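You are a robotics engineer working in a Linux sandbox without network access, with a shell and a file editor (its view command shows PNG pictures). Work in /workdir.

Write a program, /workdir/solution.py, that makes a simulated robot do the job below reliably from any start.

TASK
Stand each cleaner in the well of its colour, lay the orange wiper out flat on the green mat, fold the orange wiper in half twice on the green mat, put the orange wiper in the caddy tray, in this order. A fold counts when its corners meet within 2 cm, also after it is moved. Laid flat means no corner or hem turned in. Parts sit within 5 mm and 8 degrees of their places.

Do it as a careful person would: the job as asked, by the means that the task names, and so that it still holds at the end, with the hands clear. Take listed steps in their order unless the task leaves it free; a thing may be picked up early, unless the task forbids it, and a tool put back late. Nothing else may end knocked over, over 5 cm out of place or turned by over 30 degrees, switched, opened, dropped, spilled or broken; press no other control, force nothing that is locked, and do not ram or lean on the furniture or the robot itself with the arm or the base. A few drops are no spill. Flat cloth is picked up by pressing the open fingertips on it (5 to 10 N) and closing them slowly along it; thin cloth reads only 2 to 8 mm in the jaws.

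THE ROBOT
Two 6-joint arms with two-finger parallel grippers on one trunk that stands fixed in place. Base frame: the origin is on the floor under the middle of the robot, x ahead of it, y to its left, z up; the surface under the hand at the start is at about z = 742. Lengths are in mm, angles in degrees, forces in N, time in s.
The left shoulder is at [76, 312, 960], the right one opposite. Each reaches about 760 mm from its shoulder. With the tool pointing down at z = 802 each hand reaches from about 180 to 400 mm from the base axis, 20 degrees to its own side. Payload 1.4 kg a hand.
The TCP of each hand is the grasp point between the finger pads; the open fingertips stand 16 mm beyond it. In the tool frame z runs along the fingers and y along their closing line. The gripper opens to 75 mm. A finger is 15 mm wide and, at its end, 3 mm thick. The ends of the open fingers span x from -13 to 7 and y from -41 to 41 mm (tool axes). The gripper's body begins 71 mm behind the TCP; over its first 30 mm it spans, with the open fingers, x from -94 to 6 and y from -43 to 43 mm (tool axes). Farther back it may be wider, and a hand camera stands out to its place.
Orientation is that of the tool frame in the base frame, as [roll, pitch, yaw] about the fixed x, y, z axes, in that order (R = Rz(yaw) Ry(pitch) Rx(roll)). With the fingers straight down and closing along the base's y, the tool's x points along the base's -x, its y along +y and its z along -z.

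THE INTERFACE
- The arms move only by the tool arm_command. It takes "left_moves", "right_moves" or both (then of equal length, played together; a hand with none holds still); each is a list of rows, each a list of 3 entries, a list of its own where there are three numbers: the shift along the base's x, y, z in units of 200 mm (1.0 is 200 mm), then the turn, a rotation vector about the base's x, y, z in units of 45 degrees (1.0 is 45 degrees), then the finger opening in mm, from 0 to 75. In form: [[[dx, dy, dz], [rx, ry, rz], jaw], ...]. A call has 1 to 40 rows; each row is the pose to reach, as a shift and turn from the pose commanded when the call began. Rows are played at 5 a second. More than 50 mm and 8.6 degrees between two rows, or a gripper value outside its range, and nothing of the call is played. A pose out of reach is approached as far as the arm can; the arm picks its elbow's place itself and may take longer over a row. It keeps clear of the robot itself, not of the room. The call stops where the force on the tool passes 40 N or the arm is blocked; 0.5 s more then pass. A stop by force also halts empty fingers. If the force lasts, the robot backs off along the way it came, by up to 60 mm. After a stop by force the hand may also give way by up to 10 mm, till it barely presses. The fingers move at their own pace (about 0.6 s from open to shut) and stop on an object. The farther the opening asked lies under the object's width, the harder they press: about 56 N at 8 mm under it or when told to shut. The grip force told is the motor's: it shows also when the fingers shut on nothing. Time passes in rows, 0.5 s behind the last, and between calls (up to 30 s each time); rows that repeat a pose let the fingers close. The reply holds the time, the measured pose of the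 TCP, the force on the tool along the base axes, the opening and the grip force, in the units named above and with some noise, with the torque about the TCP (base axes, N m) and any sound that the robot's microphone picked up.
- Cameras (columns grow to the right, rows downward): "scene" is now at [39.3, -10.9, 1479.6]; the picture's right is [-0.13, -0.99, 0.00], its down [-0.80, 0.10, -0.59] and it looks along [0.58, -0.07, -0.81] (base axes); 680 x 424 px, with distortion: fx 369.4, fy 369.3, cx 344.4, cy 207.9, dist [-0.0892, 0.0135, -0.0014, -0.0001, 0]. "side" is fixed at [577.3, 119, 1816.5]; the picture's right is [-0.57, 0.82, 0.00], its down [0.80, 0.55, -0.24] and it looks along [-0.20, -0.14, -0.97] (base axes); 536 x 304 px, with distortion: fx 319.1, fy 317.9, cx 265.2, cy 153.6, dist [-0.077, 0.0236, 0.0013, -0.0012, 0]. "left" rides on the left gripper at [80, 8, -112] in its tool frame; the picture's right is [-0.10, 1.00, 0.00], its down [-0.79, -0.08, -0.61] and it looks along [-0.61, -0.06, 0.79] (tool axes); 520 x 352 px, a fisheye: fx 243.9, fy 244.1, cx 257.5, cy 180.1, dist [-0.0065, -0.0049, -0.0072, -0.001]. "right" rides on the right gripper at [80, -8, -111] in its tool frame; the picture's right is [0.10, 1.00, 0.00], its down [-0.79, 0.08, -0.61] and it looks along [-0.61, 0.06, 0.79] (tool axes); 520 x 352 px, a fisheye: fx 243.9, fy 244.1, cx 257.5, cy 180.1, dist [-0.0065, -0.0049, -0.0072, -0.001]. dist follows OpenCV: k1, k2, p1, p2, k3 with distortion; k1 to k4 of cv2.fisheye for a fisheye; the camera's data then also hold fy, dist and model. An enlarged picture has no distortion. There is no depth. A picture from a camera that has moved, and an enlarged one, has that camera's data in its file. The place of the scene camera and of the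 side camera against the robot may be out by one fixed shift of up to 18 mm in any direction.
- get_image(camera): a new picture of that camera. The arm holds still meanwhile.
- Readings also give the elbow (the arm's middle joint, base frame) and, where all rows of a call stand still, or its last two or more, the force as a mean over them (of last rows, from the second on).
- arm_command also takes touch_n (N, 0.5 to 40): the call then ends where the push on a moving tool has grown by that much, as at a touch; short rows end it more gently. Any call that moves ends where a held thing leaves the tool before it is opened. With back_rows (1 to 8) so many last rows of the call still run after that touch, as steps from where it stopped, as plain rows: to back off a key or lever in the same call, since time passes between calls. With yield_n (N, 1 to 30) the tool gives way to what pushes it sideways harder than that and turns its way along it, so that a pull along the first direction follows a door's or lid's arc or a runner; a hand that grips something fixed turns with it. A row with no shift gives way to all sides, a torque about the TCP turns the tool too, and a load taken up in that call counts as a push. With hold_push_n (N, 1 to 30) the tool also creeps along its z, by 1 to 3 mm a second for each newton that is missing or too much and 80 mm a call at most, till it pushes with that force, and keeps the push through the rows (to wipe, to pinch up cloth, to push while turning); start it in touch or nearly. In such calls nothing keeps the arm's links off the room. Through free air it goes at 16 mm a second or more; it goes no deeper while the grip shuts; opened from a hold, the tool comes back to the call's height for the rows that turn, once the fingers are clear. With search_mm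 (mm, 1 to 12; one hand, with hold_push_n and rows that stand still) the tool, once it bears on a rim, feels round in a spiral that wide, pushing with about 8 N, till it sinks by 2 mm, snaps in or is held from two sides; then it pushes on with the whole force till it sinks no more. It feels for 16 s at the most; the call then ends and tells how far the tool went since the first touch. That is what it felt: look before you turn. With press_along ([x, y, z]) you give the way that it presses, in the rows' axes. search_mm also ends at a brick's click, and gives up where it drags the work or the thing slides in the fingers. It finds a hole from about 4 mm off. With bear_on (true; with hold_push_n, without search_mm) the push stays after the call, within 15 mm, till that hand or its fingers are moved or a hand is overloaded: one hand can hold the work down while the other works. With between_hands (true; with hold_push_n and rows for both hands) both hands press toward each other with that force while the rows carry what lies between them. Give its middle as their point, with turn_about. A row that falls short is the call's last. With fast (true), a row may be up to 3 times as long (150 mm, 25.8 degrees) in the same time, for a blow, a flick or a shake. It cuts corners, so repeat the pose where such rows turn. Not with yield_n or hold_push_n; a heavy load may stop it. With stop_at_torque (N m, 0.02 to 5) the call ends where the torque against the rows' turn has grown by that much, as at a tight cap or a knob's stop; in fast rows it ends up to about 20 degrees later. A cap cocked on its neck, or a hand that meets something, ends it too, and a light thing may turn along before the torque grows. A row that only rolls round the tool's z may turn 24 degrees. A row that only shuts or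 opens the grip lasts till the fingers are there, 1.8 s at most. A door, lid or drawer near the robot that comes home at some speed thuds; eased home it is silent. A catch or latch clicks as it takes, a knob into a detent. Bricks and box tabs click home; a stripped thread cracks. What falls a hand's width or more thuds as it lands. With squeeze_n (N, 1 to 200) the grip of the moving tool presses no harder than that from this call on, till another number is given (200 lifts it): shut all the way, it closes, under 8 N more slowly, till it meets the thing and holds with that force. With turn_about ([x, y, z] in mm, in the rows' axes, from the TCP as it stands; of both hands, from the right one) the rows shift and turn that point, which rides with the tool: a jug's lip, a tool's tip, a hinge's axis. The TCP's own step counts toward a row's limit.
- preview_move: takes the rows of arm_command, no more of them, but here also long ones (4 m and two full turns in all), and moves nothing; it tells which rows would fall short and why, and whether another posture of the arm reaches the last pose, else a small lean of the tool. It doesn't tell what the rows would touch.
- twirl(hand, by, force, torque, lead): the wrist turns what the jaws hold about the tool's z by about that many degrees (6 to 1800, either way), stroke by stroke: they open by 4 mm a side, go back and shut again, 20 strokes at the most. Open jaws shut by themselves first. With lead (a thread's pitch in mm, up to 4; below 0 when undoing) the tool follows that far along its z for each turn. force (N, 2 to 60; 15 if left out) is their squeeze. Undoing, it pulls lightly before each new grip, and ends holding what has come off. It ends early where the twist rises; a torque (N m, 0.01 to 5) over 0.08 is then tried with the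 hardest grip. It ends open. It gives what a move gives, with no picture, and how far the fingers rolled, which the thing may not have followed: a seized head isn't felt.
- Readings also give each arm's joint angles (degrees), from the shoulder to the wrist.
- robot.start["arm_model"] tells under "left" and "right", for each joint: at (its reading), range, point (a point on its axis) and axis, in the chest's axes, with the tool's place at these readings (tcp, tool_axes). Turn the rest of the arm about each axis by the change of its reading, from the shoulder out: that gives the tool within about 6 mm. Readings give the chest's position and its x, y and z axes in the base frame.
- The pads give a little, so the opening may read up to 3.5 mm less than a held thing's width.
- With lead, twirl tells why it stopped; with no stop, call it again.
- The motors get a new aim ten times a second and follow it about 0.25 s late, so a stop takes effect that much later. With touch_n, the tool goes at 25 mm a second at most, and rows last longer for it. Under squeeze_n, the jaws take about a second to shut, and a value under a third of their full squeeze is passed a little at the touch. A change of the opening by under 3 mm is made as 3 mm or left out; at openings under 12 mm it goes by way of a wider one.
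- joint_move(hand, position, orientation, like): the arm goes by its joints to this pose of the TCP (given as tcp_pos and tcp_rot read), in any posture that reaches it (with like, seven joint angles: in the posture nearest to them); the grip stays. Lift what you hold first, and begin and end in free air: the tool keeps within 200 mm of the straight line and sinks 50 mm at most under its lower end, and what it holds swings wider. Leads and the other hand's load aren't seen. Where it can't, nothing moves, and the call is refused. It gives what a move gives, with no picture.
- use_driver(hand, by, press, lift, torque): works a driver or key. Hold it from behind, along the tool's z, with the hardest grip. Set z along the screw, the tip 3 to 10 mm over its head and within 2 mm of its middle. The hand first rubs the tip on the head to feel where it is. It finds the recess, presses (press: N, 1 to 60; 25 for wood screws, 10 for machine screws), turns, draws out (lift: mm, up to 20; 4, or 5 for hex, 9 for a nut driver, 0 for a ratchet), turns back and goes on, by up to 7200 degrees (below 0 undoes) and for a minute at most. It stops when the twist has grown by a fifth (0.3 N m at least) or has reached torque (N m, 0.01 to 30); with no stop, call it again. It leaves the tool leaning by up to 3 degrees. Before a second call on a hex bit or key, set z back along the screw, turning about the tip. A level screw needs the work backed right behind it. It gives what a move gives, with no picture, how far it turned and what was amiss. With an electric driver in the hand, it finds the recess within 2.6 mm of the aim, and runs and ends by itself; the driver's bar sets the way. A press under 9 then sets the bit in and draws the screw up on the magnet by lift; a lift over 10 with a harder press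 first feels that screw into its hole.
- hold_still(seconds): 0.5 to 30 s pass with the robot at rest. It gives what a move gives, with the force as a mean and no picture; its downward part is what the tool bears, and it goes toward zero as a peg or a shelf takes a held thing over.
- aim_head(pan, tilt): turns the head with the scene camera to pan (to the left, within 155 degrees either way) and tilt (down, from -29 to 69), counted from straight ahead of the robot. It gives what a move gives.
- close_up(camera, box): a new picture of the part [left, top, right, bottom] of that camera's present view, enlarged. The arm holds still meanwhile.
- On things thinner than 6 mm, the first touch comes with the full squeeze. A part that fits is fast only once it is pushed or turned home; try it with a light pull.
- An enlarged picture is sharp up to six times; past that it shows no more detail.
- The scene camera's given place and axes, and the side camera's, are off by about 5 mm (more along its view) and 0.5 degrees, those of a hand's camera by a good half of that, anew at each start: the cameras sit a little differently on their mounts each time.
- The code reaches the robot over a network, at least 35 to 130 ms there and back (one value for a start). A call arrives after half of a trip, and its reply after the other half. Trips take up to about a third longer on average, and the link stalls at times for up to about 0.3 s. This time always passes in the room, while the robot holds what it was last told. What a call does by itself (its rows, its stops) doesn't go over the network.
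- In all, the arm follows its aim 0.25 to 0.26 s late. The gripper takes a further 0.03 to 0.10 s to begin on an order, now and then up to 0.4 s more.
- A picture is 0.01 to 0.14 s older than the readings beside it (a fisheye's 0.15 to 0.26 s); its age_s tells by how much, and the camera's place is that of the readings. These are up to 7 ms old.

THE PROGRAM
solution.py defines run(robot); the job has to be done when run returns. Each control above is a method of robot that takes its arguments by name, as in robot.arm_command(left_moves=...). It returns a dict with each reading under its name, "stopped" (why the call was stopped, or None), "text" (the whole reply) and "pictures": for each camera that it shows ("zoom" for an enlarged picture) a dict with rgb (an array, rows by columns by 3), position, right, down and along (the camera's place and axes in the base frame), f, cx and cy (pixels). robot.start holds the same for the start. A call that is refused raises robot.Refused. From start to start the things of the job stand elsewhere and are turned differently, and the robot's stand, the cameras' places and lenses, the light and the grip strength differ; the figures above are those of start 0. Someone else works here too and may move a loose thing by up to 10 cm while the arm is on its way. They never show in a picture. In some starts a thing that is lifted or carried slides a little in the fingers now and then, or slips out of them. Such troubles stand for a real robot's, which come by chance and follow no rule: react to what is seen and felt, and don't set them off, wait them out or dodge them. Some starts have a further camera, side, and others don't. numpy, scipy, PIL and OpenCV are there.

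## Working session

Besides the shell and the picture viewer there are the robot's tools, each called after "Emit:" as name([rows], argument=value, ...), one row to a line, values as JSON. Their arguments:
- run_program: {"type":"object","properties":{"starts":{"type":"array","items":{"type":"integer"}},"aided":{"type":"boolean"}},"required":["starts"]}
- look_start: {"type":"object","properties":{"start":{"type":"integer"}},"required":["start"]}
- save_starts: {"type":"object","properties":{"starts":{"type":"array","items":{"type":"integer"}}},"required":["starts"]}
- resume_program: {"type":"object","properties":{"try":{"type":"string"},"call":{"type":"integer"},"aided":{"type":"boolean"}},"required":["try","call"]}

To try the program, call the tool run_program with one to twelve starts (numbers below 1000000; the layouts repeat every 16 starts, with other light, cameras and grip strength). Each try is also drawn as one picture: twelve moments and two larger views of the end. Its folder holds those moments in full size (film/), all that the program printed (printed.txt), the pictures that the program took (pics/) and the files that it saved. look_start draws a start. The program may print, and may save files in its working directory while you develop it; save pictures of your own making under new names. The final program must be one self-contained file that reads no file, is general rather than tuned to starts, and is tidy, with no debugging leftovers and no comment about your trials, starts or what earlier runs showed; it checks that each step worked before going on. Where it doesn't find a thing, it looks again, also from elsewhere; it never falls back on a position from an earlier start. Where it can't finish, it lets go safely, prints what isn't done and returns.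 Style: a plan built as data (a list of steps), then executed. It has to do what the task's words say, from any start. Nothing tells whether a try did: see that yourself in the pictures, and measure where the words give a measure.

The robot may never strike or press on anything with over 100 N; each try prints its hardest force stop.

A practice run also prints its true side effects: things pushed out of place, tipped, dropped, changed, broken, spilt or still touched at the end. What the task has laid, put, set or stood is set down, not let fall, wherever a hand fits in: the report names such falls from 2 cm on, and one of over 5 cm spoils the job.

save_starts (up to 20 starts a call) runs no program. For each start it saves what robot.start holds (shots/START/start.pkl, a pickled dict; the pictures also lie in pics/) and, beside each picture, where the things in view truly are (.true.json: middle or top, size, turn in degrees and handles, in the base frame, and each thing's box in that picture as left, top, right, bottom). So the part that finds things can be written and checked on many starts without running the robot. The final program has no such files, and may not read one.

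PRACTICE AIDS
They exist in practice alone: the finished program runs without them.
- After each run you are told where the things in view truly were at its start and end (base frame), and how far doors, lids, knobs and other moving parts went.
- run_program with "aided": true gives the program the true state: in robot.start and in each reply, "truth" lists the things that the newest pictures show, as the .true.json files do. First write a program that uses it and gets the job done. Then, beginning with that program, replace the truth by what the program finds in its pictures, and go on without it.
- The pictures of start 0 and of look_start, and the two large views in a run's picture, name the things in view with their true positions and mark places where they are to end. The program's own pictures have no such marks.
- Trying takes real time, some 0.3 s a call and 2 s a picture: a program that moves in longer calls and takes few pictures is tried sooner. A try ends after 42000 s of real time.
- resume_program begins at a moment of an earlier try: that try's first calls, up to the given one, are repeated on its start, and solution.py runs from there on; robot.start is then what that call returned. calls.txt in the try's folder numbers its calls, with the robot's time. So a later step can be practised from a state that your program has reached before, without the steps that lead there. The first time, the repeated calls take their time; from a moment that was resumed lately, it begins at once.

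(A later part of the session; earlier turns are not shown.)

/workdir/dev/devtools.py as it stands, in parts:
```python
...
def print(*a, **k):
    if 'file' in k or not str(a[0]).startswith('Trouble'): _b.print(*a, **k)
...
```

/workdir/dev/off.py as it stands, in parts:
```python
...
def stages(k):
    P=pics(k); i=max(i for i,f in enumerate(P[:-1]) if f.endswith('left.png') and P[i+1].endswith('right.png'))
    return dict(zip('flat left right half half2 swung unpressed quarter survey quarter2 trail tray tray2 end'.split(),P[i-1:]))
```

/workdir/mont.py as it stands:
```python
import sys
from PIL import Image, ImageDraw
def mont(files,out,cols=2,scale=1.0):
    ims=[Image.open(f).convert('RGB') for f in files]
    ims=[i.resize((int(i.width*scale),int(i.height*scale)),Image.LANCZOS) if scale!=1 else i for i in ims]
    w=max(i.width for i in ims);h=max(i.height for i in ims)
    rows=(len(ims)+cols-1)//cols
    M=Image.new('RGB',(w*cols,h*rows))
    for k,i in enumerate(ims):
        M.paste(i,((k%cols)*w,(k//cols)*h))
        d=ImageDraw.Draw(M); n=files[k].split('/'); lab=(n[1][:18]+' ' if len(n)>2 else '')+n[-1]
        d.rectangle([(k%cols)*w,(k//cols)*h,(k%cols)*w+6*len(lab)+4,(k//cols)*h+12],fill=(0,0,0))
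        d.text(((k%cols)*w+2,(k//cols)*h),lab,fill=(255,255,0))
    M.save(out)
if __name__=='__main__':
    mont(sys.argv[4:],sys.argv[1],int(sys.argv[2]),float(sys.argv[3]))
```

View /workdir/v/m.png

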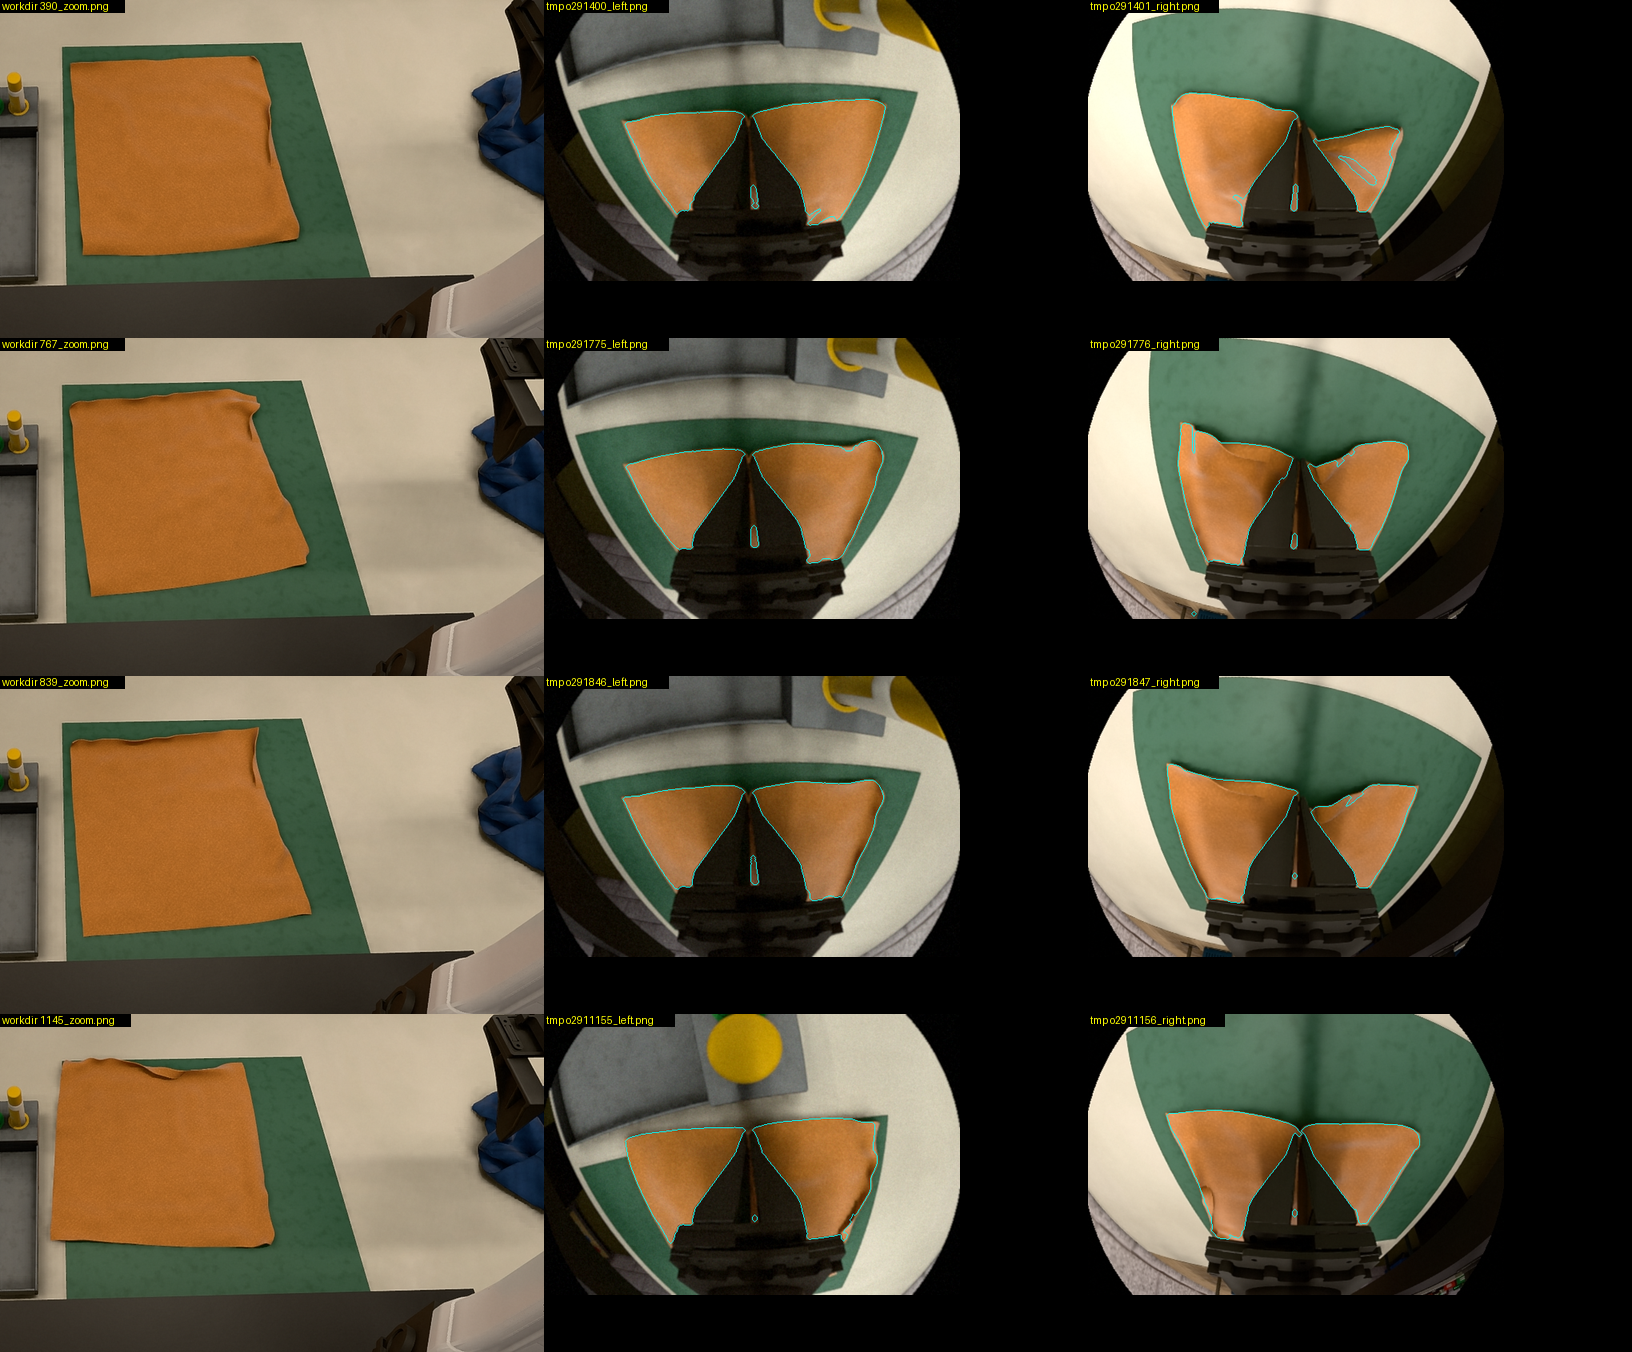

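View /workdir/v/m2.png

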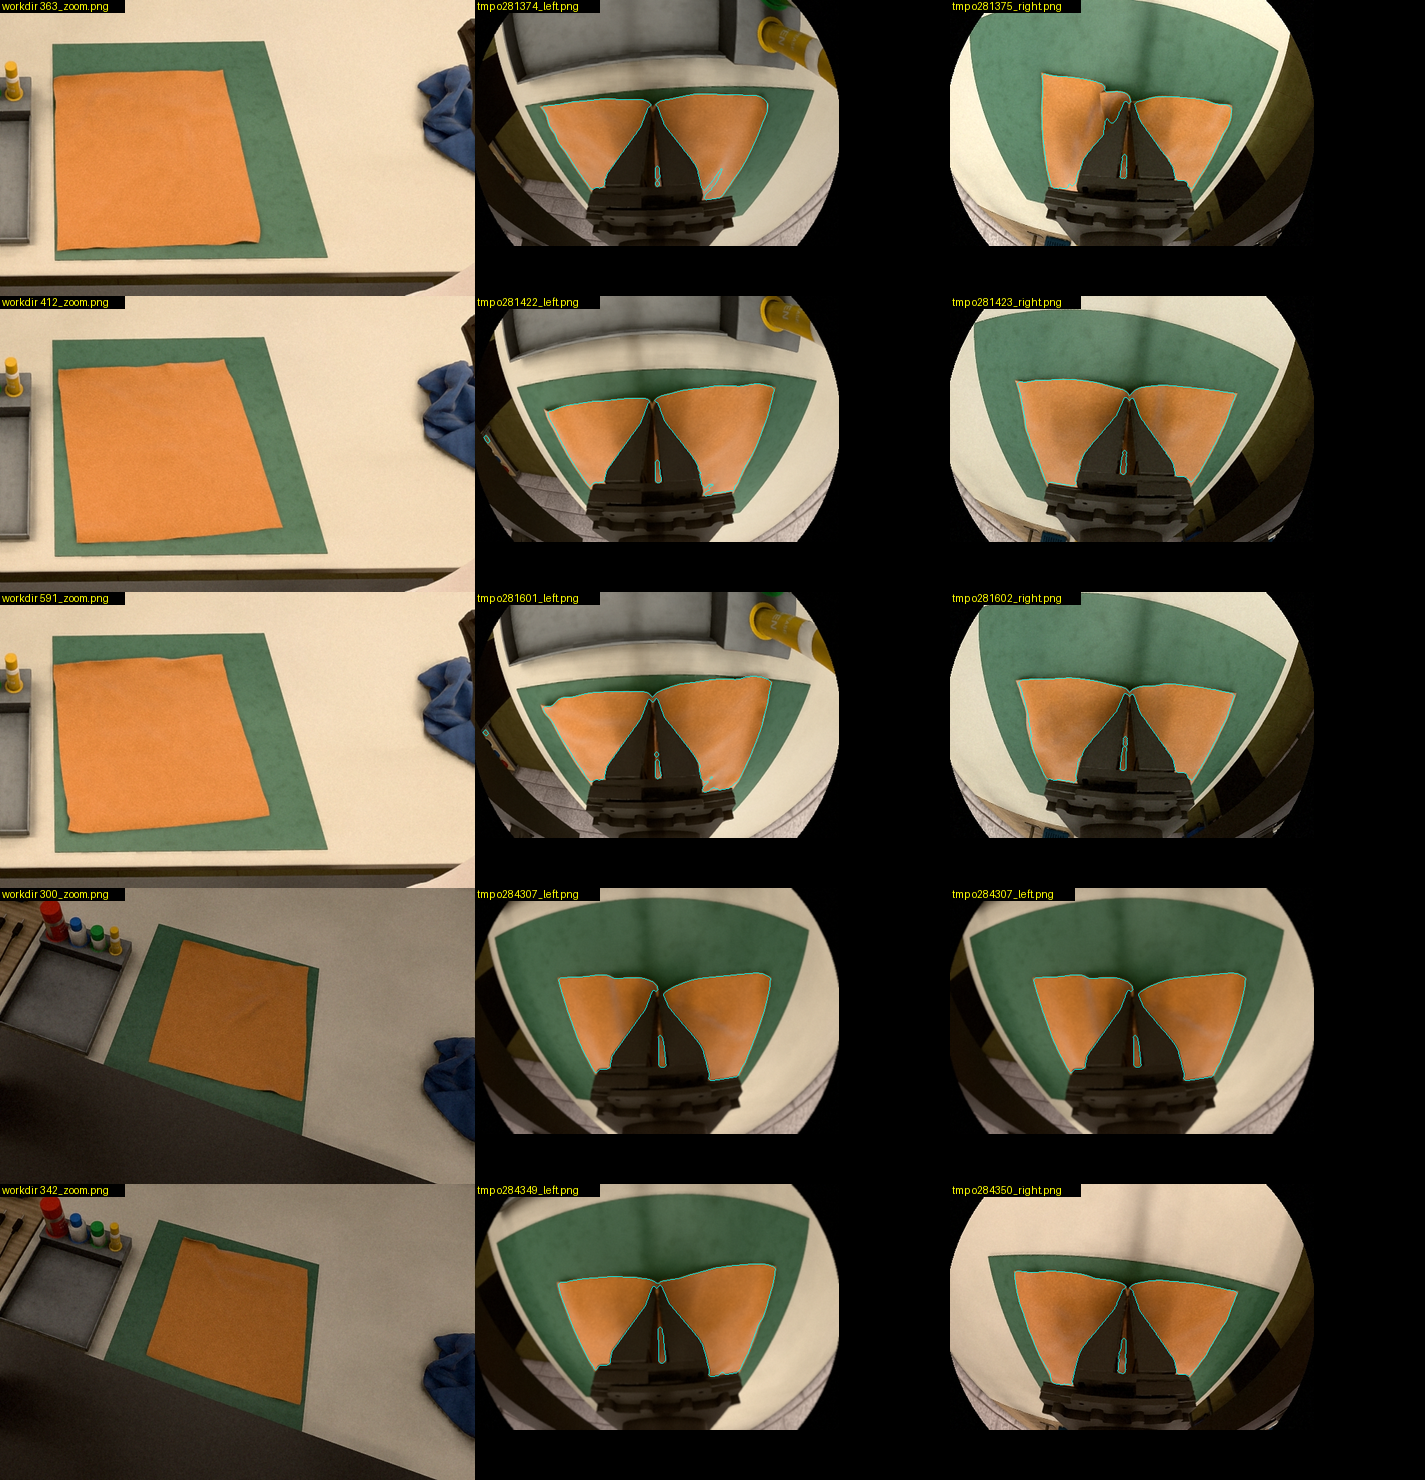

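```bash
cd /workdir; for d in runs/1{32,37,41,46}_start*; do echo -n "${d#runs/} $(tail -1 $d/calls.txt | cut -c1-22) | "; done; echo; ls runs/146_start283 runs/146_start283/film; sed -n 140,185p runs/146_start283/calls.txt | cut -c1-220; cat src/50_cleaners.py | grep -v '#dev$'
```

```text
132_start244 695 1497.1 s close_up | 132_start245 317 544.5 s close_up | 132_start246 298 513.0 s close_up | 132_start247 928 1907.7 s close_up | 132_start248 482 909.2 s close_up | 132_start249 417 744.5 s close_up | 132_start250 441 837.6 s close_up | 132_start251 307 553.8 s close_up | 132_start252 321 567.8 s close_up | 132_start253 289 455.9 s close_up | 132_start254 338 576.7 s close_up | 132_start255 1276 2786.8 s close_up | 137_start256 360 641.2 s close_up | 137_start257 412 762.8 s close_up | 137_start258 1436 3165.4 s close_up | 137_start259 332 585.1 s close_up | 137_start260 536 1032.4 s close_up | 137_start261 353 617.6 s close_up | 137_start262 539 1074.6 s close_up | 137_start263 1494 2941.9 s close_up | 137_start264 327 556.4 s close_up | 137_start265 372 678.4 s close_up | 137_start266 457 850.4 s close_up | 137_start267 386 525.3 s close_up | 141_start268 737 1518.2 s close_up | 141_start269 441 812.0 s close_up | 141_start270 328 542.3 s close_up | 141_start271 396 701.4 s close_up | 141_start272 412 788.1 s close_up | 141_start273 833 1839.4 s close_up | 141_start274 343 596.4 s close_up | 141_start275 312 522.4 s close_up | 141_start276 623 1287.9 s close_up | 141_start277 709 1427.4 s close_up | 141_start278 277 452.6 s close_up | 141_start279 1556 3405.1 s close_up | 146_start280 319 534.4 s close_up | 146_start281 624 1198.0 s close_up | 146_start282 324 552.7 s close_up | 146_start283 478 666.3 s close_up | 146_start284 375 693.8 s close_up | 146_start285 445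 845.4 s close_up | 146_start286 371 715.9 s close_up | 146_start287 490 921.2 s close_up | 146_start288 393 690.2 s close_up | 146_start289 530 1002.0 s close_up | 146_start290 449 808.6 s close_up | 146_start291 1509 3216.4 s close_up | 
runs/146_start283:
calls.txt
film
film.png
pics
printed.txt
solution.py

runs/146_start283/film:
00_0s.png
01_17s.png
02_62s.png
03_83s.png
04_113s.png
05_143s.png
06_198s.png
07_247s.png
08_327s.png
09_416s.png
10_594s.png
11_666s.png
140 193.7 s close_up
141 195.3 s arm_command
142 195.4 s close_up
143 196.7 s arm_command
144 196.8 s close_up
145 198.1 s arm_command
146 198.2 s close_up
147 199.5 s arm_command
148 201.2 s arm_command
149 203.2 s arm_command
150 205.4 s arm_command
151 207.8 s arm_command
152 208.9 s arm_command
153 210.7 s arm_command
154 212.5 s arm_command
155 212.6 s close_up
156 212.8 s close_up
157 213.1 s close_up
158 214.1 s close_up
159 215.1 s close_up
160 216.0 s close_up
161 219.9 s arm_command
162 221.0 s hold_still
163 221.1 s get_image
164 221.2 s close_up
165 222.0 s close_up
166 226.3 s arm_command
167 227.9 s arm_command
168 228.9 s hold_still
169 229.0 s get_image
170 229.1 s close_up
171 230.1 s close_up
172 230.8 s close_up
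173 234.5 s arm_command
174 235.6 s hold_still
175 235.6 s get_image
176 235.7 s close_up
177 238.9 s arm_command
178 240.0 s hold_still
179 240.1 s get_image
180 240.2 s close_up
181 241.0 s close_up
182 241.7 s close_up
183 242.5 s close_up
184 245.9 s arm_command
185 245.9 s close_up


# ------------------------------------------------------------- the cleaners

# hole is the radius of the cleaner's well, and seat its place along the row of wells.
Cleaner = namedtuple("Cleaner", "name colour radius height cap_radius cap_height hole seat")
CLEANERS = (Cleaner("contact cleaner can", "red", 22.0, 125.0, 20.9, 30.0, 23.0, 66.5),
            Cleaner("alcohol bottle", "blue", 18.2, 100.0, 11.4, 21.0, 20.0, 12.5),
            Cleaner("swab tube", "green", 15.0, 90.0, 13.5, 21.5, 16.0, -34.5),
            Cleaner("grease pen", "yellow", 10.0, 110.0, 9.0, 21.0, 11.0, -74.5))
RIM_Z, FLOOR_Z = 778.0, 744.0
RING = 3.5  # the width of the coloured ring round each well

# How to move a cleaner: the poses that grip it where it is and in its well, each with the way that leads out.
Transfer = namedtuple("Transfer", "cleaner hand pick pick_exit place place_exit")
Ways = namedtuple("Ways", "poses exits cost gaps")


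class Rod(namedtuple("Rod", "top axis")):
    """A cleaner's pose: the middle of its top, and the way from there to its foot."""

    def at(self, depth):
        return self.top + np.multiply.outer(depth, self.axis)

    def placed(self, pose):
        return Rod(pose.pos + pose.rot @ self.top, pose.rot @ self.axis)


def barrel(rod, radius, depths, count=48):
    """Circles round a rod at these depths below its top."""
    first, second = np.linalg.svd(rod.axis[None])[2][1:]
    circle = radius * toward(np.arange(count) * 360 / count) @ [first, second]
    return (rod.at(depths)[:, None] + circle).reshape(-1, 3)


def hull(pixels):
    return pixels[cv2.convexHull(np.float32(pixels), returnPoints=False)[:, 0]]


def silhouette(picture, rod, radius, depths):
    """A mask of the pixels that show a rod between two depths."""
    polygon = np.int32(np.round(hull(picture.pixels(barrel(rod, radius, depths)))))
    return cv2.fillConvexPoly(np.zeros(picture.rgb.shape[:2], np.uint8), polygon, 1) > 0


def beyond(polygon, pixels):
    """How far each pixel lies outside a convex polygon."""
    normals = -leftward(unit(np.roll(polygon, -1, axis=0) - polygon))
    return (pixels @ normals.T - (polygon * normals).sum(axis=1)).max(axis=1)


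def sight_caps(picture, cleaner, guess, spread, hinges=()):
    """The poses that explain a patch of a cleaner's colour as its cap, each after how well it does, best first.

    The top may lie off the guess by spread along the three axes, and the rod may have turned about the hinges."""
    def moved(x):
        return Rod(guess.top + x[:3] * spread, turn(x[3:] @ np.reshape(hinges, (-1, 3))) @ guess.axis)

    def shape(x):
        return hull(picture.pixels(barrel(moved(x), cleaner.cap_radius, (0, cleaner.cap_height))))

    brush = cv2.getStructuringElement(cv2.MORPH_ELLIPSE, (1 + 2 * int(np.ptp(shape(np.zeros(3 + len(hinges))), axis=0).min() / 9),) * 2)
    labels, _ = ndimage.label(cv2.morphologyEx(np.uint8(mask_of(picture, cleaner.colour)), cv2.MORPH_OPEN, brush))
    found = [(0.0, guess)]
    for label in 1 + np.flatnonzero(np.bincount(labels.ravel())[1:] > 20):
        patch = np.argwhere(labels == label)[:, ::-1]
        across = np.linalg.svd(picture.rays(patch.mean(axis=0))[None])[2][1:]
        middle = guess.at(cleaner.cap_height / 2)
        x = vec(np.linalg.pinv(across * spread) @ across @ (picture.pos - middle), np.zeros(len(hinges)))
        if length(x) > 3 or not 0.35 < len(patch) / max(cv2.contourArea(np.float32(shape(x))), 1) < 2.2:
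            continue
        border = outline(labels == label)
        x = robust_fit(lambda x: beyond(shape(x), border) + 0.9, x, (6, 1), lambda x: x, 5 / len(border) ** 0.5)
        shared = np.sum(beyond(shape(x), patch) < 0)
        found.append((shared / (cv2.contourArea(np.float32(shape(x))) + len(patch) - shared), moved(x)))
    return sorted(found, key=lambda item: -item[0])


def sight_fallen(picture, cleaner, middle):
    """The pose near a point that best explains a picture as one of a lying cleaner, after how well it does."""
    shade = cv2.GaussianBlur(np.log(np.float32(picture.rgb) + 12), (0, 0), 1.5)
    grain = length(middle - picture.pos) / picture.lens[0, 0]
    edges = np.tanh(np.hypot(*np.gradient(shade, grain, axis=(0, 1))).max(axis=-1) / 0.06)
    seen = np.fft.rfft2([mask_of(picture, cleaner.colour), edges])
    best = 0.0, None
    for axis in at_height(toward(np.arange(0, 360, 4)), 0):
        part = functools.partial(silhouette, picture, Rod(middle - cleaner.height / 2 * axis, axis))
        cap, body = part(cleaner.cap_radius, (0, cleaner.cap_height)), part(cleaner.radius, (cleaner.cap_height, cleaner.height))
        cap &= ~body | ((picture.pos - middle) @ axis < 0)
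        label = part(cleaner.radius + 1, (cleaner.cap_height + 8, cleaner.height))
        plain = part(cleaner.radius + 8, (-8, cleaner.height + 8)) & ~label & ~part(cleaner.cap_radius + 1, (-1, cleaner.cap_height))
        rim = body & ~part(cleaner.radius - 1.5, (cleaner.cap_height - 20, cleaner.height - 1.5))
        wanted = np.fft.rfft2([(1.0 * cap - plain) / max(cap.sum(), 1), rim / max(rim.sum(), 1)])
        votes = np.fft.irfft2((seen * wanted.conj()).sum(axis=0), cap.shape) / 2
        if votes.max() > best[0]:
            shift = wrap(vec(*np.unravel_index(np.argmax(votes), votes.shape))[::-1], picture.size)
            place = vec(picture.places(picture.pixels(middle) + shift, middle[2]), middle[2])
            best = votes.max(), Rod(place - cleaner.height / 2 * axis, axis)
    return best


class Row(namedtuple("Row", "middle yaw")):
    """The caddy's row of wells; yaw is the heading from the tray to the wells."""

    def at(self, ahead, left):
        axis = toward(self.yaw)
        return self.middle + at_height(np.multiply.outer(ahead, axis) + np.multiply.outer(left, leftward(axis)), 0)

    def well(self, cleaner):
        return self.at(0, cleaner.seat)


def sight_wells(picture, guess, reach, cleaners, hidden):
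    """The row of wells within reach of the guess, by the rings for these cleaners, or None.

    hidden are cleaners with their poses, in front of the rings."""
    masks = {cleaner: np.uint8(mask_of(picture, cleaner.colour)) for cleaner in cleaners}
    for cleaner, rod in hidden:
        masks[cleaner][silhouette(picture, rod, cleaner.radius + 1, (0, cleaner.height))] = 0
    steps = np.arange(-reach - 100, reach + 100.1, 1.5)
    ground = guess.middle + at_height(np.stack(np.meshgrid(steps, steps), axis=-1), 0)
    pixels = picture.pixels(ground)
    around = np.hypot(*np.meshgrid(*[np.arange(-33, 33.1, 1.5)] * 2))
    scores = {}
    for cleaner, mask in masks.items():
        ring, beside = (abs(around - cleaner.hole - RING / 2 - off) < 1.6 for off in (0, 5))
        scores[cleaner] = cv2.filter2D(sample(mask, pixels) * picture.inside(pixels), -1,
                                       ring / ring.sum() - beside / beside.sum())
    yaws = guess.yaw + (np.arange(-30, 30.1, 1.5) if len(cleaners) > 1 else vec(0))
    votes = np.array([sum(np.roll(score, -np.int32(np.round(cleaner.seat * leftward(toward(yaw)) / 1.5))[::-1], (0, 1))
                          for cleaner, score in scores.items()) for yaw in yaws])
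    k, *cell = np.unravel_index(np.argmax(votes), votes.shape)
    if votes.max() < 0.15 + 0.1 * len(cleaners):
        return None
    row = Row(ground[tuple(cell)], yaws[k])
    rays = {cleaner: picture.rays(np.argwhere(mask)[:, ::-1]) for cleaner, mask in masks.items() if mask.any()}

    def misses(x):
        moved = Row(row.middle + x[:3], row.yaw + x[3])
        return [length(strike(picture.pos, part, moved.middle[2]) - moved.well(cleaner)[:2]) - cleaner.hole - RING / 2
                for cleaner, part in rays.items()]

    x, whole = np.zeros(4), rays
    for band in (4.5, 3.2):
        rays = whole
        rays = {cleaner: part[abs(miss) < band] for (cleaner, part), miss in zip(whole.items(), misses(x))}
        x = robust_fit(lambda x: vec(*misses(x)), x, (6,), lambda x: x / 8, 8 / sum(map(len, rays.values())) ** 0.5)
    return Row(row.middle + x[:3], row.yaw + x[3])


def sight_foot(picture, cleaner, well, rod, spread, resting):
    """The middle of a well and the shift of a held cleaner, from how its foot covers the dark hole; or None.

    The cleaner may lie off its guess by the rows of spread; a resting one stands on the rim."""
    def cover(shift, growth):
        sole = barrel(rod, cleaner.radius + growth - 1, (cleaner.height,))
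        side = barrel(rod, cleaner.radius + growth, cleaner.height - vec(2, 45))
        return hull(picture.pixels(np.vstack([sole, side]) + shift))

    def border(mask):
        pixels = np.argwhere(mask & ~ndimage.binary_erosion(mask, border_value=1))[::2, ::-1]
        return pixels[length(strike(picture.pos, picture.rays(pixels), well[2]) - well[:2]) < cleaner.hole + 7]

    dark = cv2.GaussianBlur(np.float32(picture.rgb), (0, 0), 0.8).max(axis=-1) < 18
    inner = border(ndimage.binary_opening(dark, iterations=2))
    outer = border(ndimage.binary_closing(dark | mask_of(picture, cleaner.colour), iterations=2))
    outer = outer[beyond(cover(3 * rod.axis, 2), outer) > 0]
    if min(len(inner), len(outer)) < 50:
        return None
    rays, grain = (picture.rays(inner), picture.rays(outer)), length(well - picture.pos) / picture.lens[0, 0]

    def misses(x):
        hole, ring = (length(strike(picture.pos, part, well[2] + x[2]) - well[:2] - x[:2]) - cleaner.hole for part in rays)
        return vec(np.maximum(hole, -grain * beyond(cover(x[3:6] @ spread, x[6]), inner)), ring - RING) + grain / 2

    def prior(x):
        height = (rod.at(cleaner.height) + x[3:6] @ spread - well - x[:3])[2]
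        return vec(x[:3] / 3, x[3:6], x[6] / 0.35, resting * height / 0.2)

    fits = [robust_fit(misses, vec(np.zeros(5), slide, 0), (1.2, 0.4, 0.15), prior, 40 / len(inner) ** 0.5)
            for slide in (0, -1.2, 1.2)]
    x = min(fits, key=lambda x: np.minimum(abs(misses(x)), 0.5).sum())
    return (well + x[:3], x[3:6] @ spread) if np.mean(abs(misses(x)) < 0.35) > 0.45 else None


class Caddy:
    """Finding the cleaners and standing them in their wells."""

    LEANS = np.arange(-20, 70, 6.0)
    DEPTHS = vec(12, 5)  # of the grip, below the cap
    AZIMUTHS = np.arange(-130, 131, 10.0)
    SLANTS = vec(0.8, 0.2)  # of the way in and out: 1 is along the fingers, 0 straight up

    # From the middle of the row of wells: how far ahead and to the left, half the size, and the top.
    PARTS = {"wells": (0, -2, (32, 100), RIM_Z), "front rim": (-229, -2, (3, 100), 768),
             "left rim": (-131, 96, (100, 3), 768), "right rim": (-131, -100, (100, 3), 768)}

    def __init__(self, bench):
        self.bench, self.rig = bench, bench.rig
        self.row, self.seated, self.doubted = None, set(), set()
        self.rods, self.fallen = {}, {}  # the poses of the upright cleaners, and of those that lie

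    def seat(self, cleaner):
        return Rod(at_height(self.row.well(cleaner), FLOOR_Z + cleaner.height), -UP)

    @staticmethod
    def post(cleaner, rod):
        return Post(rod.top[:2], cleaner.radius, rod.top[2])

    def find_upright(self, cleaner, camera, picture):
        """Where a cleaner stands by a camera's picture, with a closer look if that is news; or None."""
        def raised(rod, z):
            return Rod(vec(strike(picture.pos, rod.top - picture.pos, z), z), -UP)

        def matches(rod, other):
            return length(raised(rod, other.top[2]).top - other.top) < 5

        anywhere = Rod(vec(self.bench.on_mat(170, 250), TABLE_Z + cleaner.height), -UP)
        rods = [rod for match, rod in sight_caps(picture, cleaner, anywhere, vec(130, 170, 0.2)) if match > 0.5]
        if cleaner in self.rods and any(matches(rod, self.rods[cleaner]) for rod in rods):
            return self.rods[cleaner]
        for rod in rods[:4]:
            closer = self.rig.look_at(camera, barrel(rod, 45, (-70, 40)))
            match, rod = sight_caps(closer, cleaner, rod, vec(35, 35, 0.2))[0]
            if match > 0.79:
< truncated lines 294-357 >
...ost, and the gaps to the fixed and the other things."""
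        lean, depth, azimuth, slant = np.meshgrid(self.LEANS, self.DEPTHS + cleaner.cap_height, self.AZIMUTHS,
                                                  self.SLANTS, indexing="ij")
        poses = Pose(rod.top - depth[..., None] * UP, tool(azimuth.ravel(), lean.ravel()).reshape(*lean.shape, 3, 3))
        back = slant * np.tan(np.radians(np.clip(lean, 0, 48)))
        exits = (depth + 40)[..., None] * at_height(-back[..., None] * toward(azimuth), 1.0)
        arm = self.rig.arms[hand]
        room = np.min([arm.room(shifted(poses, shift)) for shift in (0, exits, rise * UP)], axis=0)
        reached = room > 3
        cost = np.where(reached, 2 * np.maximum(12 - room, 0) + 0.2 * abs(lean) + 2 * np.maximum(-lean, 0)
                        + 3 * (depth.max() > depth) + 0.04 * abs(wrap(azimuth - arm.bearing(rod.top))) + 1 - slant, np.inf)
        ways = Pose(poses.pos[reached] + np.multiply.outer((0, 0.45, 1), exits[reached]), poses.rot[reached])
        groups = {"fixed": [TABLE, *self.bench.obstacles([other.name for other in self.rods])], **others}
        gaps = {name: np.full(cost.shape, np.inf) for name in groups}
        for name, group in groups.items():
            if reached.any():
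                gaps[name][reached] = clearance(ways, gripper_points(opening), group).min(axis=0)
        return Ways(poses, exits, cost, gaps)

    def blindness(self, hand, cleaner, poses, post):
        """A cost for how far a post hides a cleaner's well from the camera of the hand that brings the cleaner."""
        well = self.row.well(cleaner)
        eyes = placed(poses, self.rig.mounts[hand].pos[None]) + (RIM_Z - FLOOR_Z) * UP
        gap = post.distance(well + (eyes - well) * np.linspace(0.05, 0.8, 16)[:, None]).min(axis=-1)
        return 300 * np.clip(0.9 - gap / cleaner.radius, 0, 1) ** 2

    def choose(self):
        """The transfer with which the safest order of all that are still to be made begins, after its cost."""
        waiting = [cleaner for cleaner in self.rods if cleaner not in self.seated]
        options, blind = {}, {}
        for cleaner, hand in itertools.product(waiting, HANDS):
            others = {(other, seated): [self.post(other, self.seat(other) if seated else self.rods[other])]
                      for other in self.rods for seated in (False, True) if other != cleaner}
            options[cleaner, hand] = (
                self.ways_in(hand, cleaner, self.rods[cleaner], 2 * cleaner.radius + 18, 20, others),
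                self.ways_in(hand, cleaner, self.seat(cleaner), 2 * cleaner.radius + 8, 50, others))
            blind[cleaner, hand] = {key: self.blindness(hand, cleaner, options[cleaner, hand][1].poses, post)
                                    for key, (post,) in others.items()}

        @functools.cache
        def best(cleaner, seated):
            found = []
            for hand in HANDS:
                costs, around = [], [(other, other in seated) for other in self.rods if other != cleaner]
                for _, _, cost, gaps in options[cleaner, hand]:
                    gap = np.min([gaps[key] for key in ["fixed", *around]], axis=0)
                    costs.append(cost + 0.25 * np.maximum(18 - gap, 0) ** 2 + 1000 * (gap < 2))
                costs[1] += sum(blind[cleaner, hand][key] for key in around)
                total = sum(cost.min(axis=(2, 3)) for cost in costs)
                grip = np.unravel_index(np.argmin(total), total.shape)
                ends = []
                for (poses, exits, _, gaps), cost in zip(options[cleaner, hand], costs):
                    k = grip + np.unravel_index(np.argmin(cost[grip]), cost.shape[2:])
                    ends += [Pose(poses.pos[k], poses.rot[k]), exits[k]]
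                found.append((total[grip], Transfer(cleaner, hand, *ends)))
            return min(found, key=lambda item: item[0])

        orders = [[best(cleaner, frozenset(self.seated.union(order[:k]))) for k, cleaner in enumerate(order)]
                  for order in itertools.permutations(waiting)]
        order = min(orders, key=lambda order: sum(min(cost, 3000 - 100 * k) for k, (cost, _) in enumerate(order)))
        return order[0]

    def any_ways_in(self, hand, cleaner, rod):
        """For each slope to a cleaner's length and each depth, the best way to grip it, however it lies."""
        arm, aside = self.rig.arms[hand], 9 + 0.35 * cleaner.radius
        depth = vec(cleaner.cap_height + vec(5, 14, 36, 60), cleaner.height - 12)
        slope, depth, spin, aside = np.meshgrid(np.arange(-132, 133, 6.0), depth, np.arange(0, 360, 10.0),
                                                (0, -aside, aside), indexing="ij")
        tipped = turn(vec(-np.degrees(np.arccos(-rod.axis[2])) * leftward(rod.axis), 0))
        rots = tipped @ tool(spin.ravel(), slope.ravel()).reshape(*slope.shape, 3, 3)
        poses = Pose(rod.at(depth) + aside[..., None] * rots[..., 1] - max(19 - cleaner.radius, 0) * rots[..., 2], rots)
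        exits = -45 * rots[..., 2] + 40 * UP
        room = np.minimum(arm.room(poses), arm.room(shifted(poses, exits)))
        fit = (room > 4) & (rots[..., 2, 2] < -0.3) & (abs(rots[..., 2, 1]) < 0.7)
        gap, body = np.full(room.shape, -np.inf), gripper_points(2 * cleaner.radius + 18)
        ways = Pose(poses.pos[fit] + np.multiply.outer((0, 0.4, 1), exits[fit]), rots[fit])
        if fit.any():
            gap[fit] = np.min([arm.clearance(ways, body, self.bench.obstacles([cleaner.name])),
                               clearance(ways, body[body[:, 2] < -35], [TABLE]), 5 * (clearance(ways, body, [TABLE]) + 5)], axis=(0, 1))
        cost = (2 * np.maximum(12 - room, 0) + 0.25 * np.maximum(18 - gap, 0) ** 2 + 1000 * (gap < -6)
                + abs(aside) + 120 * rots[..., 2, 1] ** 2 + 20 * (1 + rots[..., 2, 2]))
        best = *np.indices(cost.shape[:2]), *np.unravel_index(cost.reshape(*cost.shape[:2], -1).argmin(axis=2), cost.shape[2:])
        return Ways(Pose(poses.pos[best], rots[best]), exits[best], cost[best], gap[best])

    def choose_rescue(self, cleaner):
        """The transfer that stands a lying cleaner in the tray, or lays it there so that the next one can; after its cost."""
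        rod, found = self.fallen[cleaner], []
        for hand in HANDS:
            taken = self.any_ways_in(hand, cleaner, rod)
            stood = [self.any_ways_in(hand, cleaner, Rod(at_height(self.row.at(-125, left), FLOOR_Z + cleaner.height), -UP))
                     for left in (-30, 30)]
            middle = at_height(self.bench.tray[0], FLOOR_Z + cleaner.radius)
            laid = [self.any_ways_in(hand, cleaner, Rod(middle - cleaner.height / 2 * axis, axis))
                    for axis in at_height(toward(np.arange(0, 360, 45)), 0)]
            goals = [(ways, 0) for ways in stood] + [(ways, 60 + min((ways.cost + end.cost).min() for end in stood)) for ways in laid]
            for ways, more in goals:
                cost = taken.cost + ways.cost + more
                k = np.unravel_index(np.argmin(cost), cost.shape)
                found.append((cost[k], Transfer(cleaner, hand, *(part for (pos, rot), exits, _, _ in (taken, ways)
                                                                 for part in (Pose(pos[k], rot[k]), exits[k])))))
        return min(found, key=lambda item: item[0])

    def pick(self, transfer):
        """Take an upright cleaner off the table, after a look with the hand's camera."""
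        rig, cleaner, hand = self.rig, transfer.cleaner, transfer.hand
        self.bench.travel({hand: shifted(transfer.pick, transfer.pick_exit)}, {hand: 2 * cleaner.radius + 18})
        rig.wait(0.5)
        picture = rig.look(hand)
        for other in set(self.rods) - self.seated - self.doubted:
            known = self.rods[other]
            sightings = [(match, length(unit(rod.top - picture.pos) - unit(known.top - picture.pos)) > 0.07)
                         for match, rod in sight_caps(picture, other, known, vec(40, 40, 3)) if match]
            if sightings and sightings[0][0] > 0.87 and all(elsewhere for _, elsewhere in sightings):
                self.doubted.add(other)
                raise Trouble(f"the {other.name} seems to have been moved")
        known = self.rods[cleaner]
        picture = rig.look_at(hand, barrel(known, cleaner.cap_radius + 15, (-12, cleaner.cap_height + 12)))
        match, rod = sight_caps(picture, cleaner, known, vec(5, 5, 4))[0]
        shift = rod.top - known.top
        if match < 0.6:
            raise Trouble(f"the {cleaner.name} is not where it was")
        self.doubted.clear()
        return self.grip(transfer._replace(pick=shifted(transfer.pick, shift)), rod)

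    def grip(self, transfer, rod):
        """Go in and shut the fingers on a cleaner; tell its pose in the tool frame."""
        rig, (cleaner, hand, grip, *_) = self.rig, transfer
        rig.move({hand: shifted(grip, 0.5 * transfer.pick_exit)}, step=20)
        rig.move({hand: grip}, step=14)
        rig.settle({hand: grip})
        rig.stand({hand: np.linspace(rig.width(hand), 2 * cleaner.radius - 10, 6).tolist() + [0, 0]})
        if abs(rig.width(hand) - 2 * cleaner.radius + 1.2) > 3:
            self.release(transfer, transfer.pick_exit, 20)
            raise Trouble(f"the fingers did not shut on the {cleaner.name}")
        pose = rig.pose(hand)
        return Rod((rod.top - pose.pos) @ pose.rot * [1, 0, 1], unit(rod.axis @ pose.rot * [1, 0, 1]))

    def carry(self, transfer, held, goal):
        cleaner, hand = transfer.cleaner, transfer.hand
        load = barrel(held, cleaner.radius, np.linspace(0, cleaner.height, 8), 8)
        self.rig.move({hand: shifted(self.rig.pose(hand), 12 * UP)}, step=10)
        self.rig.move({hand: self.bench.route(hand, goal, [load], [cleaner.name])}, step=30)

    def lower(self, hand, forces):
        """Let the hand sink, with these forces in turn, till it bears on something."""
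        for force in forces:
            height = self.rig.tip(hand)[2]
            self.rig.stand({hand: [0] * (3 + force)}, hold_push_n=force, press_along=[0, 0, -1])
            if height - self.rig.tip(hand)[2] < 0.8 * force + 1:
                return

    def release(self, transfer, way_out, play):
        width = max(2 * transfer.cleaner.radius, self.rig.width(transfer.hand))
        self.rig.stand({transfer.hand: np.minimum(width + vec(8, play), 75)})
        self.rig.move({transfer.hand: shifted(self.rig.pose(transfer.hand), way_out)}, step=20)

    def insert(self, transfer, held):
        """Bring a held cleaner's foot over its well, watching it, and lower it to the bottom."""
        rig, cleaner, hand = self.rig, transfer.cleaner, transfer.hand
        self.carry(transfer, held, shifted(transfer.place, (RIM_Z - FLOOR_Z + 18) * UP))
        rig.wait(0.5)
        picture = rig.look_at(hand, barrel(Rod(self.row.well(cleaner), UP), cleaner.hole + 22, (0,)))
        row = sight_wells(picture, self.row, 18, [cleaner], [(cleaner, held.placed(rig.pose(hand)))])
        if row is None:
            raise Trouble(f"the well of the {cleaner.name} is not where it was")
        rot = turn(np.degrees(np.cross(transfer.place.rot @ held.axis, -UP))) @ transfer.place.rot
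        spread = np.array([2 * np.cross([0, 1, 0], held.axis), [0, 1, 0], 4 * held.axis])
        well, foot = row.well(cleaner), held.at(cleaner.height)

        def watch(resting):
            pose = rig.pose(hand)
            picture = rig.look_at(hand, barrel(Rod(well, UP), cleaner.hole + 8, (0, 10)))
            seen = sight_foot(picture, cleaner, well, held.placed(pose), spread @ pose.rot.T, resting)
            return (seen[0], held.at(cleaner.height) + seen[1] @ pose.rot) if seen else (well, foot)

        def depth():
            return well[2] - placed(rig.pose(hand), foot[None])[0, 2]

        for _ in range(6):
            for height in (11, 7.5, 4.5, 2.5):
                rig.nudge(hand, Pose(well + height * UP - rot @ foot, rot))
                if height > 3:
                    well, foot = watch(resting=False)
            self.lower(hand, (3, 4, 5, 5))
            if depth() > 7:
                break
            well, foot = watch(resting=True)
            held, spread = Rod(foot - cleaner.height * held.axis, held.axis), 0.8 * unit(spread)
            if abs(rig.width(hand) - 2 * cleaner.radius) > 5:
                raise Trouble(f"the {cleaner.name} has slipped in the fingers")
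        else:
            raise Trouble(f"the {cleaner.name} does not go into its well")
        if depth() < RIM_Z - FLOOR_Z - 6:
            self.lower(hand, (8, 8))
        self.release(transfer, transfer.place_exit, 8)
        self.bench.things[cleaner.name] = self.post(cleaner, self.seat(cleaner))
        self.seated.add(cleaner)

    def set_down(self, transfer, held, place, way_out):
        self.carry(transfer, held, shifted(place, 12 * UP))
        self.rig.settle({transfer.hand: shifted(place, 8 * UP)})
        self.lower(transfer.hand, (3, 3, 3, 3))
        self.release(transfer, way_out, 20)

    def move(self, transfer):
        """Make one transfer; a cleaner that cannot be brought into its well is stood where it was."""
        held = self.pick(transfer)
        try:
            self.insert(transfer, held)
        except Trouble:
            if self.rig.jaw[transfer.hand] == 0 and self.rig.width(transfer.hand) > 10:
                self.set_down(transfer, held, transfer.pick, transfer.pick_exit)
            raise

    def rescue(self, transfer):
        cleaner, hand = transfer.cleaner, transfer.hand
        self.bench.travel({hand: shifted(transfer.pick, transfer.pick_exit)}, {hand: 2 * cleaner.radius + 18})
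        held = self.grip(transfer, self.fallen[cleaner])
        self.set_down(transfer, held, transfer.place, transfer.place_exit)
        rod = held.placed(transfer.place)
        self.bench.things[cleaner.name] = Link(rod.top, rod.at(cleaner.height), cleaner.radius)

    def fill(self):
        """Stand in its well each cleaner that is elsewhere."""
        for _ in CLEANERS:
            self.survey()
            if len(self.seated) == len(CLEANERS):
                return
            cost, transfer = self.choose() if self.seated != set(self.rods) else (np.inf, None)
            if cost >= 1000:
                for cleaner in set(CLEANERS) - {*self.rods, *self.fallen}:
                    self.search(cleaner)
                choices = [self.choose()] if self.seated != set(self.rods) else []
                cost, transfer = min([(np.inf, None), *choices, *map(self.choose_rescue, self.fallen)], key=lambda item: item[0])
            if cost >= 1000:
                raise Trouble("a cleaner is not to be seen, or no hand has room to take it")
            (self.rescue if transfer.cleaner in self.fallen else self.move)(transfer)
            self.bench.stand_back()

    def is_full(self):
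        self.survey()
        return len(self.seated) == len(CLEANERS)
```

```bash
cd /workdir; cat src/90_plan.py | grep -v '#dev$'; ls runs/146_start283/pics/*.png | xargs -n1 basename | sort -n | head -60 | tr '\n' ' '; python - <<'E'
exec(open('/workdir/dev/off.py').read())
S=stages(289); print(S)
os.system('python mont.py v/m.png 4 0.6 '+' '.join(S.values()))
E
```

```text
# ----------------------------------------------------------------- the plan

# A step is done when its check holds. Its actions are tried so many times at most, and recover follows any trouble.
Step = namedtuple("Step", "name actions check tries recover")


def plan(rig):
    bench = Bench(rig)
    caddy, wiper = Caddy(bench), Folder(bench)
    return [
        Step("find the green mat", [bench.find_mat], lambda: bench.mat is not None, 3, bench.stand_back),
        Step("find the caddy", [caddy.survey], lambda: caddy.row is not None, 3, bench.stand_back),
        Step("true up the arms", [bench.true_arms], lambda: not bench.untrue, 4, bench.stand_back),
        Step("stand each cleaner in the well of its colour", [caddy.fill], caddy.is_full, 12, bench.stand_back),
        Step("lay the wiper out flat on the mat", [wiper.spread], wiper.is_flat, 24, wiper.let_go),
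        Step("fold the wiper in half", [wiper.fold_once], wiper.is_half, 20, wiper.let_go),
        Step("fold the wiper in half again", [wiper.fold_again, wiper.press_corners], wiper.is_quarter, 12, wiper.let_go),
        Step("put the wiper in the tray", [caddy.is_full, wiper.stow], wiper.is_stowed, 8, wiper.let_go),
        Step("press the wiper's corners together", [wiper.press_in_tray], wiper.is_stowed, 2, bench.stand_back),
    ]


def attempt(action):
    """Run an action; tell whether it went without trouble and did not answer no."""
    try:
        return action() in (None, True)
    except Trouble as trouble:
        print(f"Trouble: {trouble}.")
        return False


def execute(steps):
    """Work through the steps, always going on behind the last one whose check holds; tell which are left undone."""
    tries, now = [0] * len(steps), 0
    while now < len(steps) and tries[now] < steps[now].tries:
        tries[now] += 1
        if all(map(attempt, [*steps[now].actions, steps[now].check])):
            now += 1
        else:
            attempt(steps[now].recover)
            now = next((k + 1 for k in range(now, -1, -1) if attempt(steps[k].check)), 0)
    return steps[now:]


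def run(robot):
    for step in execute(plan(Rig(robot))):
        print(f"Not done: {step.name}.")
000_left.png 000_right.png 000_scene.png 000_side.png 005_scene.png 006_zoom.png 007_zoom.png 008_zoom.png 009_zoom.png 010_zoom.png 013_left.png 015_left.png 017_left.png 020_left.png 022_left.png 024_left.png 029_right.png 032_right.png 034_right.png 036_right.png 039_right.png 041_right.png 044_zoom.png 048_left.png 049_zoom.png 058_zoom.png 060_zoom.png 062_zoom.png 064_zoom.png 076_zoom.png 077_zoom.png 081_left.png 082_zoom.png 091_zoom.png 093_zoom.png 095_zoom.png 097_zoom.png 101_zoom.png 103_zoom.png 105_zoom.png 108_zoom.png 119_zoom.png 120_zoom.png 123_left.png 124_zoom.png 134_zoom.png 135_zoom.png 136_zoom.png 137_zoom.png 138_zoom.png 139_zoom.png 140_zoom.png 141_zoom.png 142_zoom.png 143_zoom.png 147_left.png 148_zoom.png 156_zoom.png 159_zoom.png 161_zoom.png {'flat': '/workdir/runs/146_start289/pics/491_zoom.png', 'left': '/workdir/runs/146_start289/pics/500_left.png', 'right': '/workdir/runs/146_start289/pics/501_right.png', 'half': '/workdir/runs/146_start289/pics/509_zoom.png', 'half2': '/workdir/runs/146_start289/pics/510_zoom.png', 'swung': '/workdir/runs/146_start289/pics/513_zoom.png', 'unpressed': '/workdir/runs/146_start289/pics/519_zoom.png', 'quarter': '/workdir/runs/146_start289/pics/532_zoom.png', 'survey': '/workdir/runs/146_start289/pics/533_zoom.png', 'quarter2': '/workdir/runs/146_start289/pics/534_zoom.png', 'trail': '/workdir/runs/146_start289/pics/561_right.png', 'tray': '/workdir/runs/146_start289/pics/568_zoom.png', 'tray2': '/workdir/runs/146_start289/pics/569_zoom.png', 'end': '/workdir/runs/146_start289/pics/583_zoom.png'}
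```

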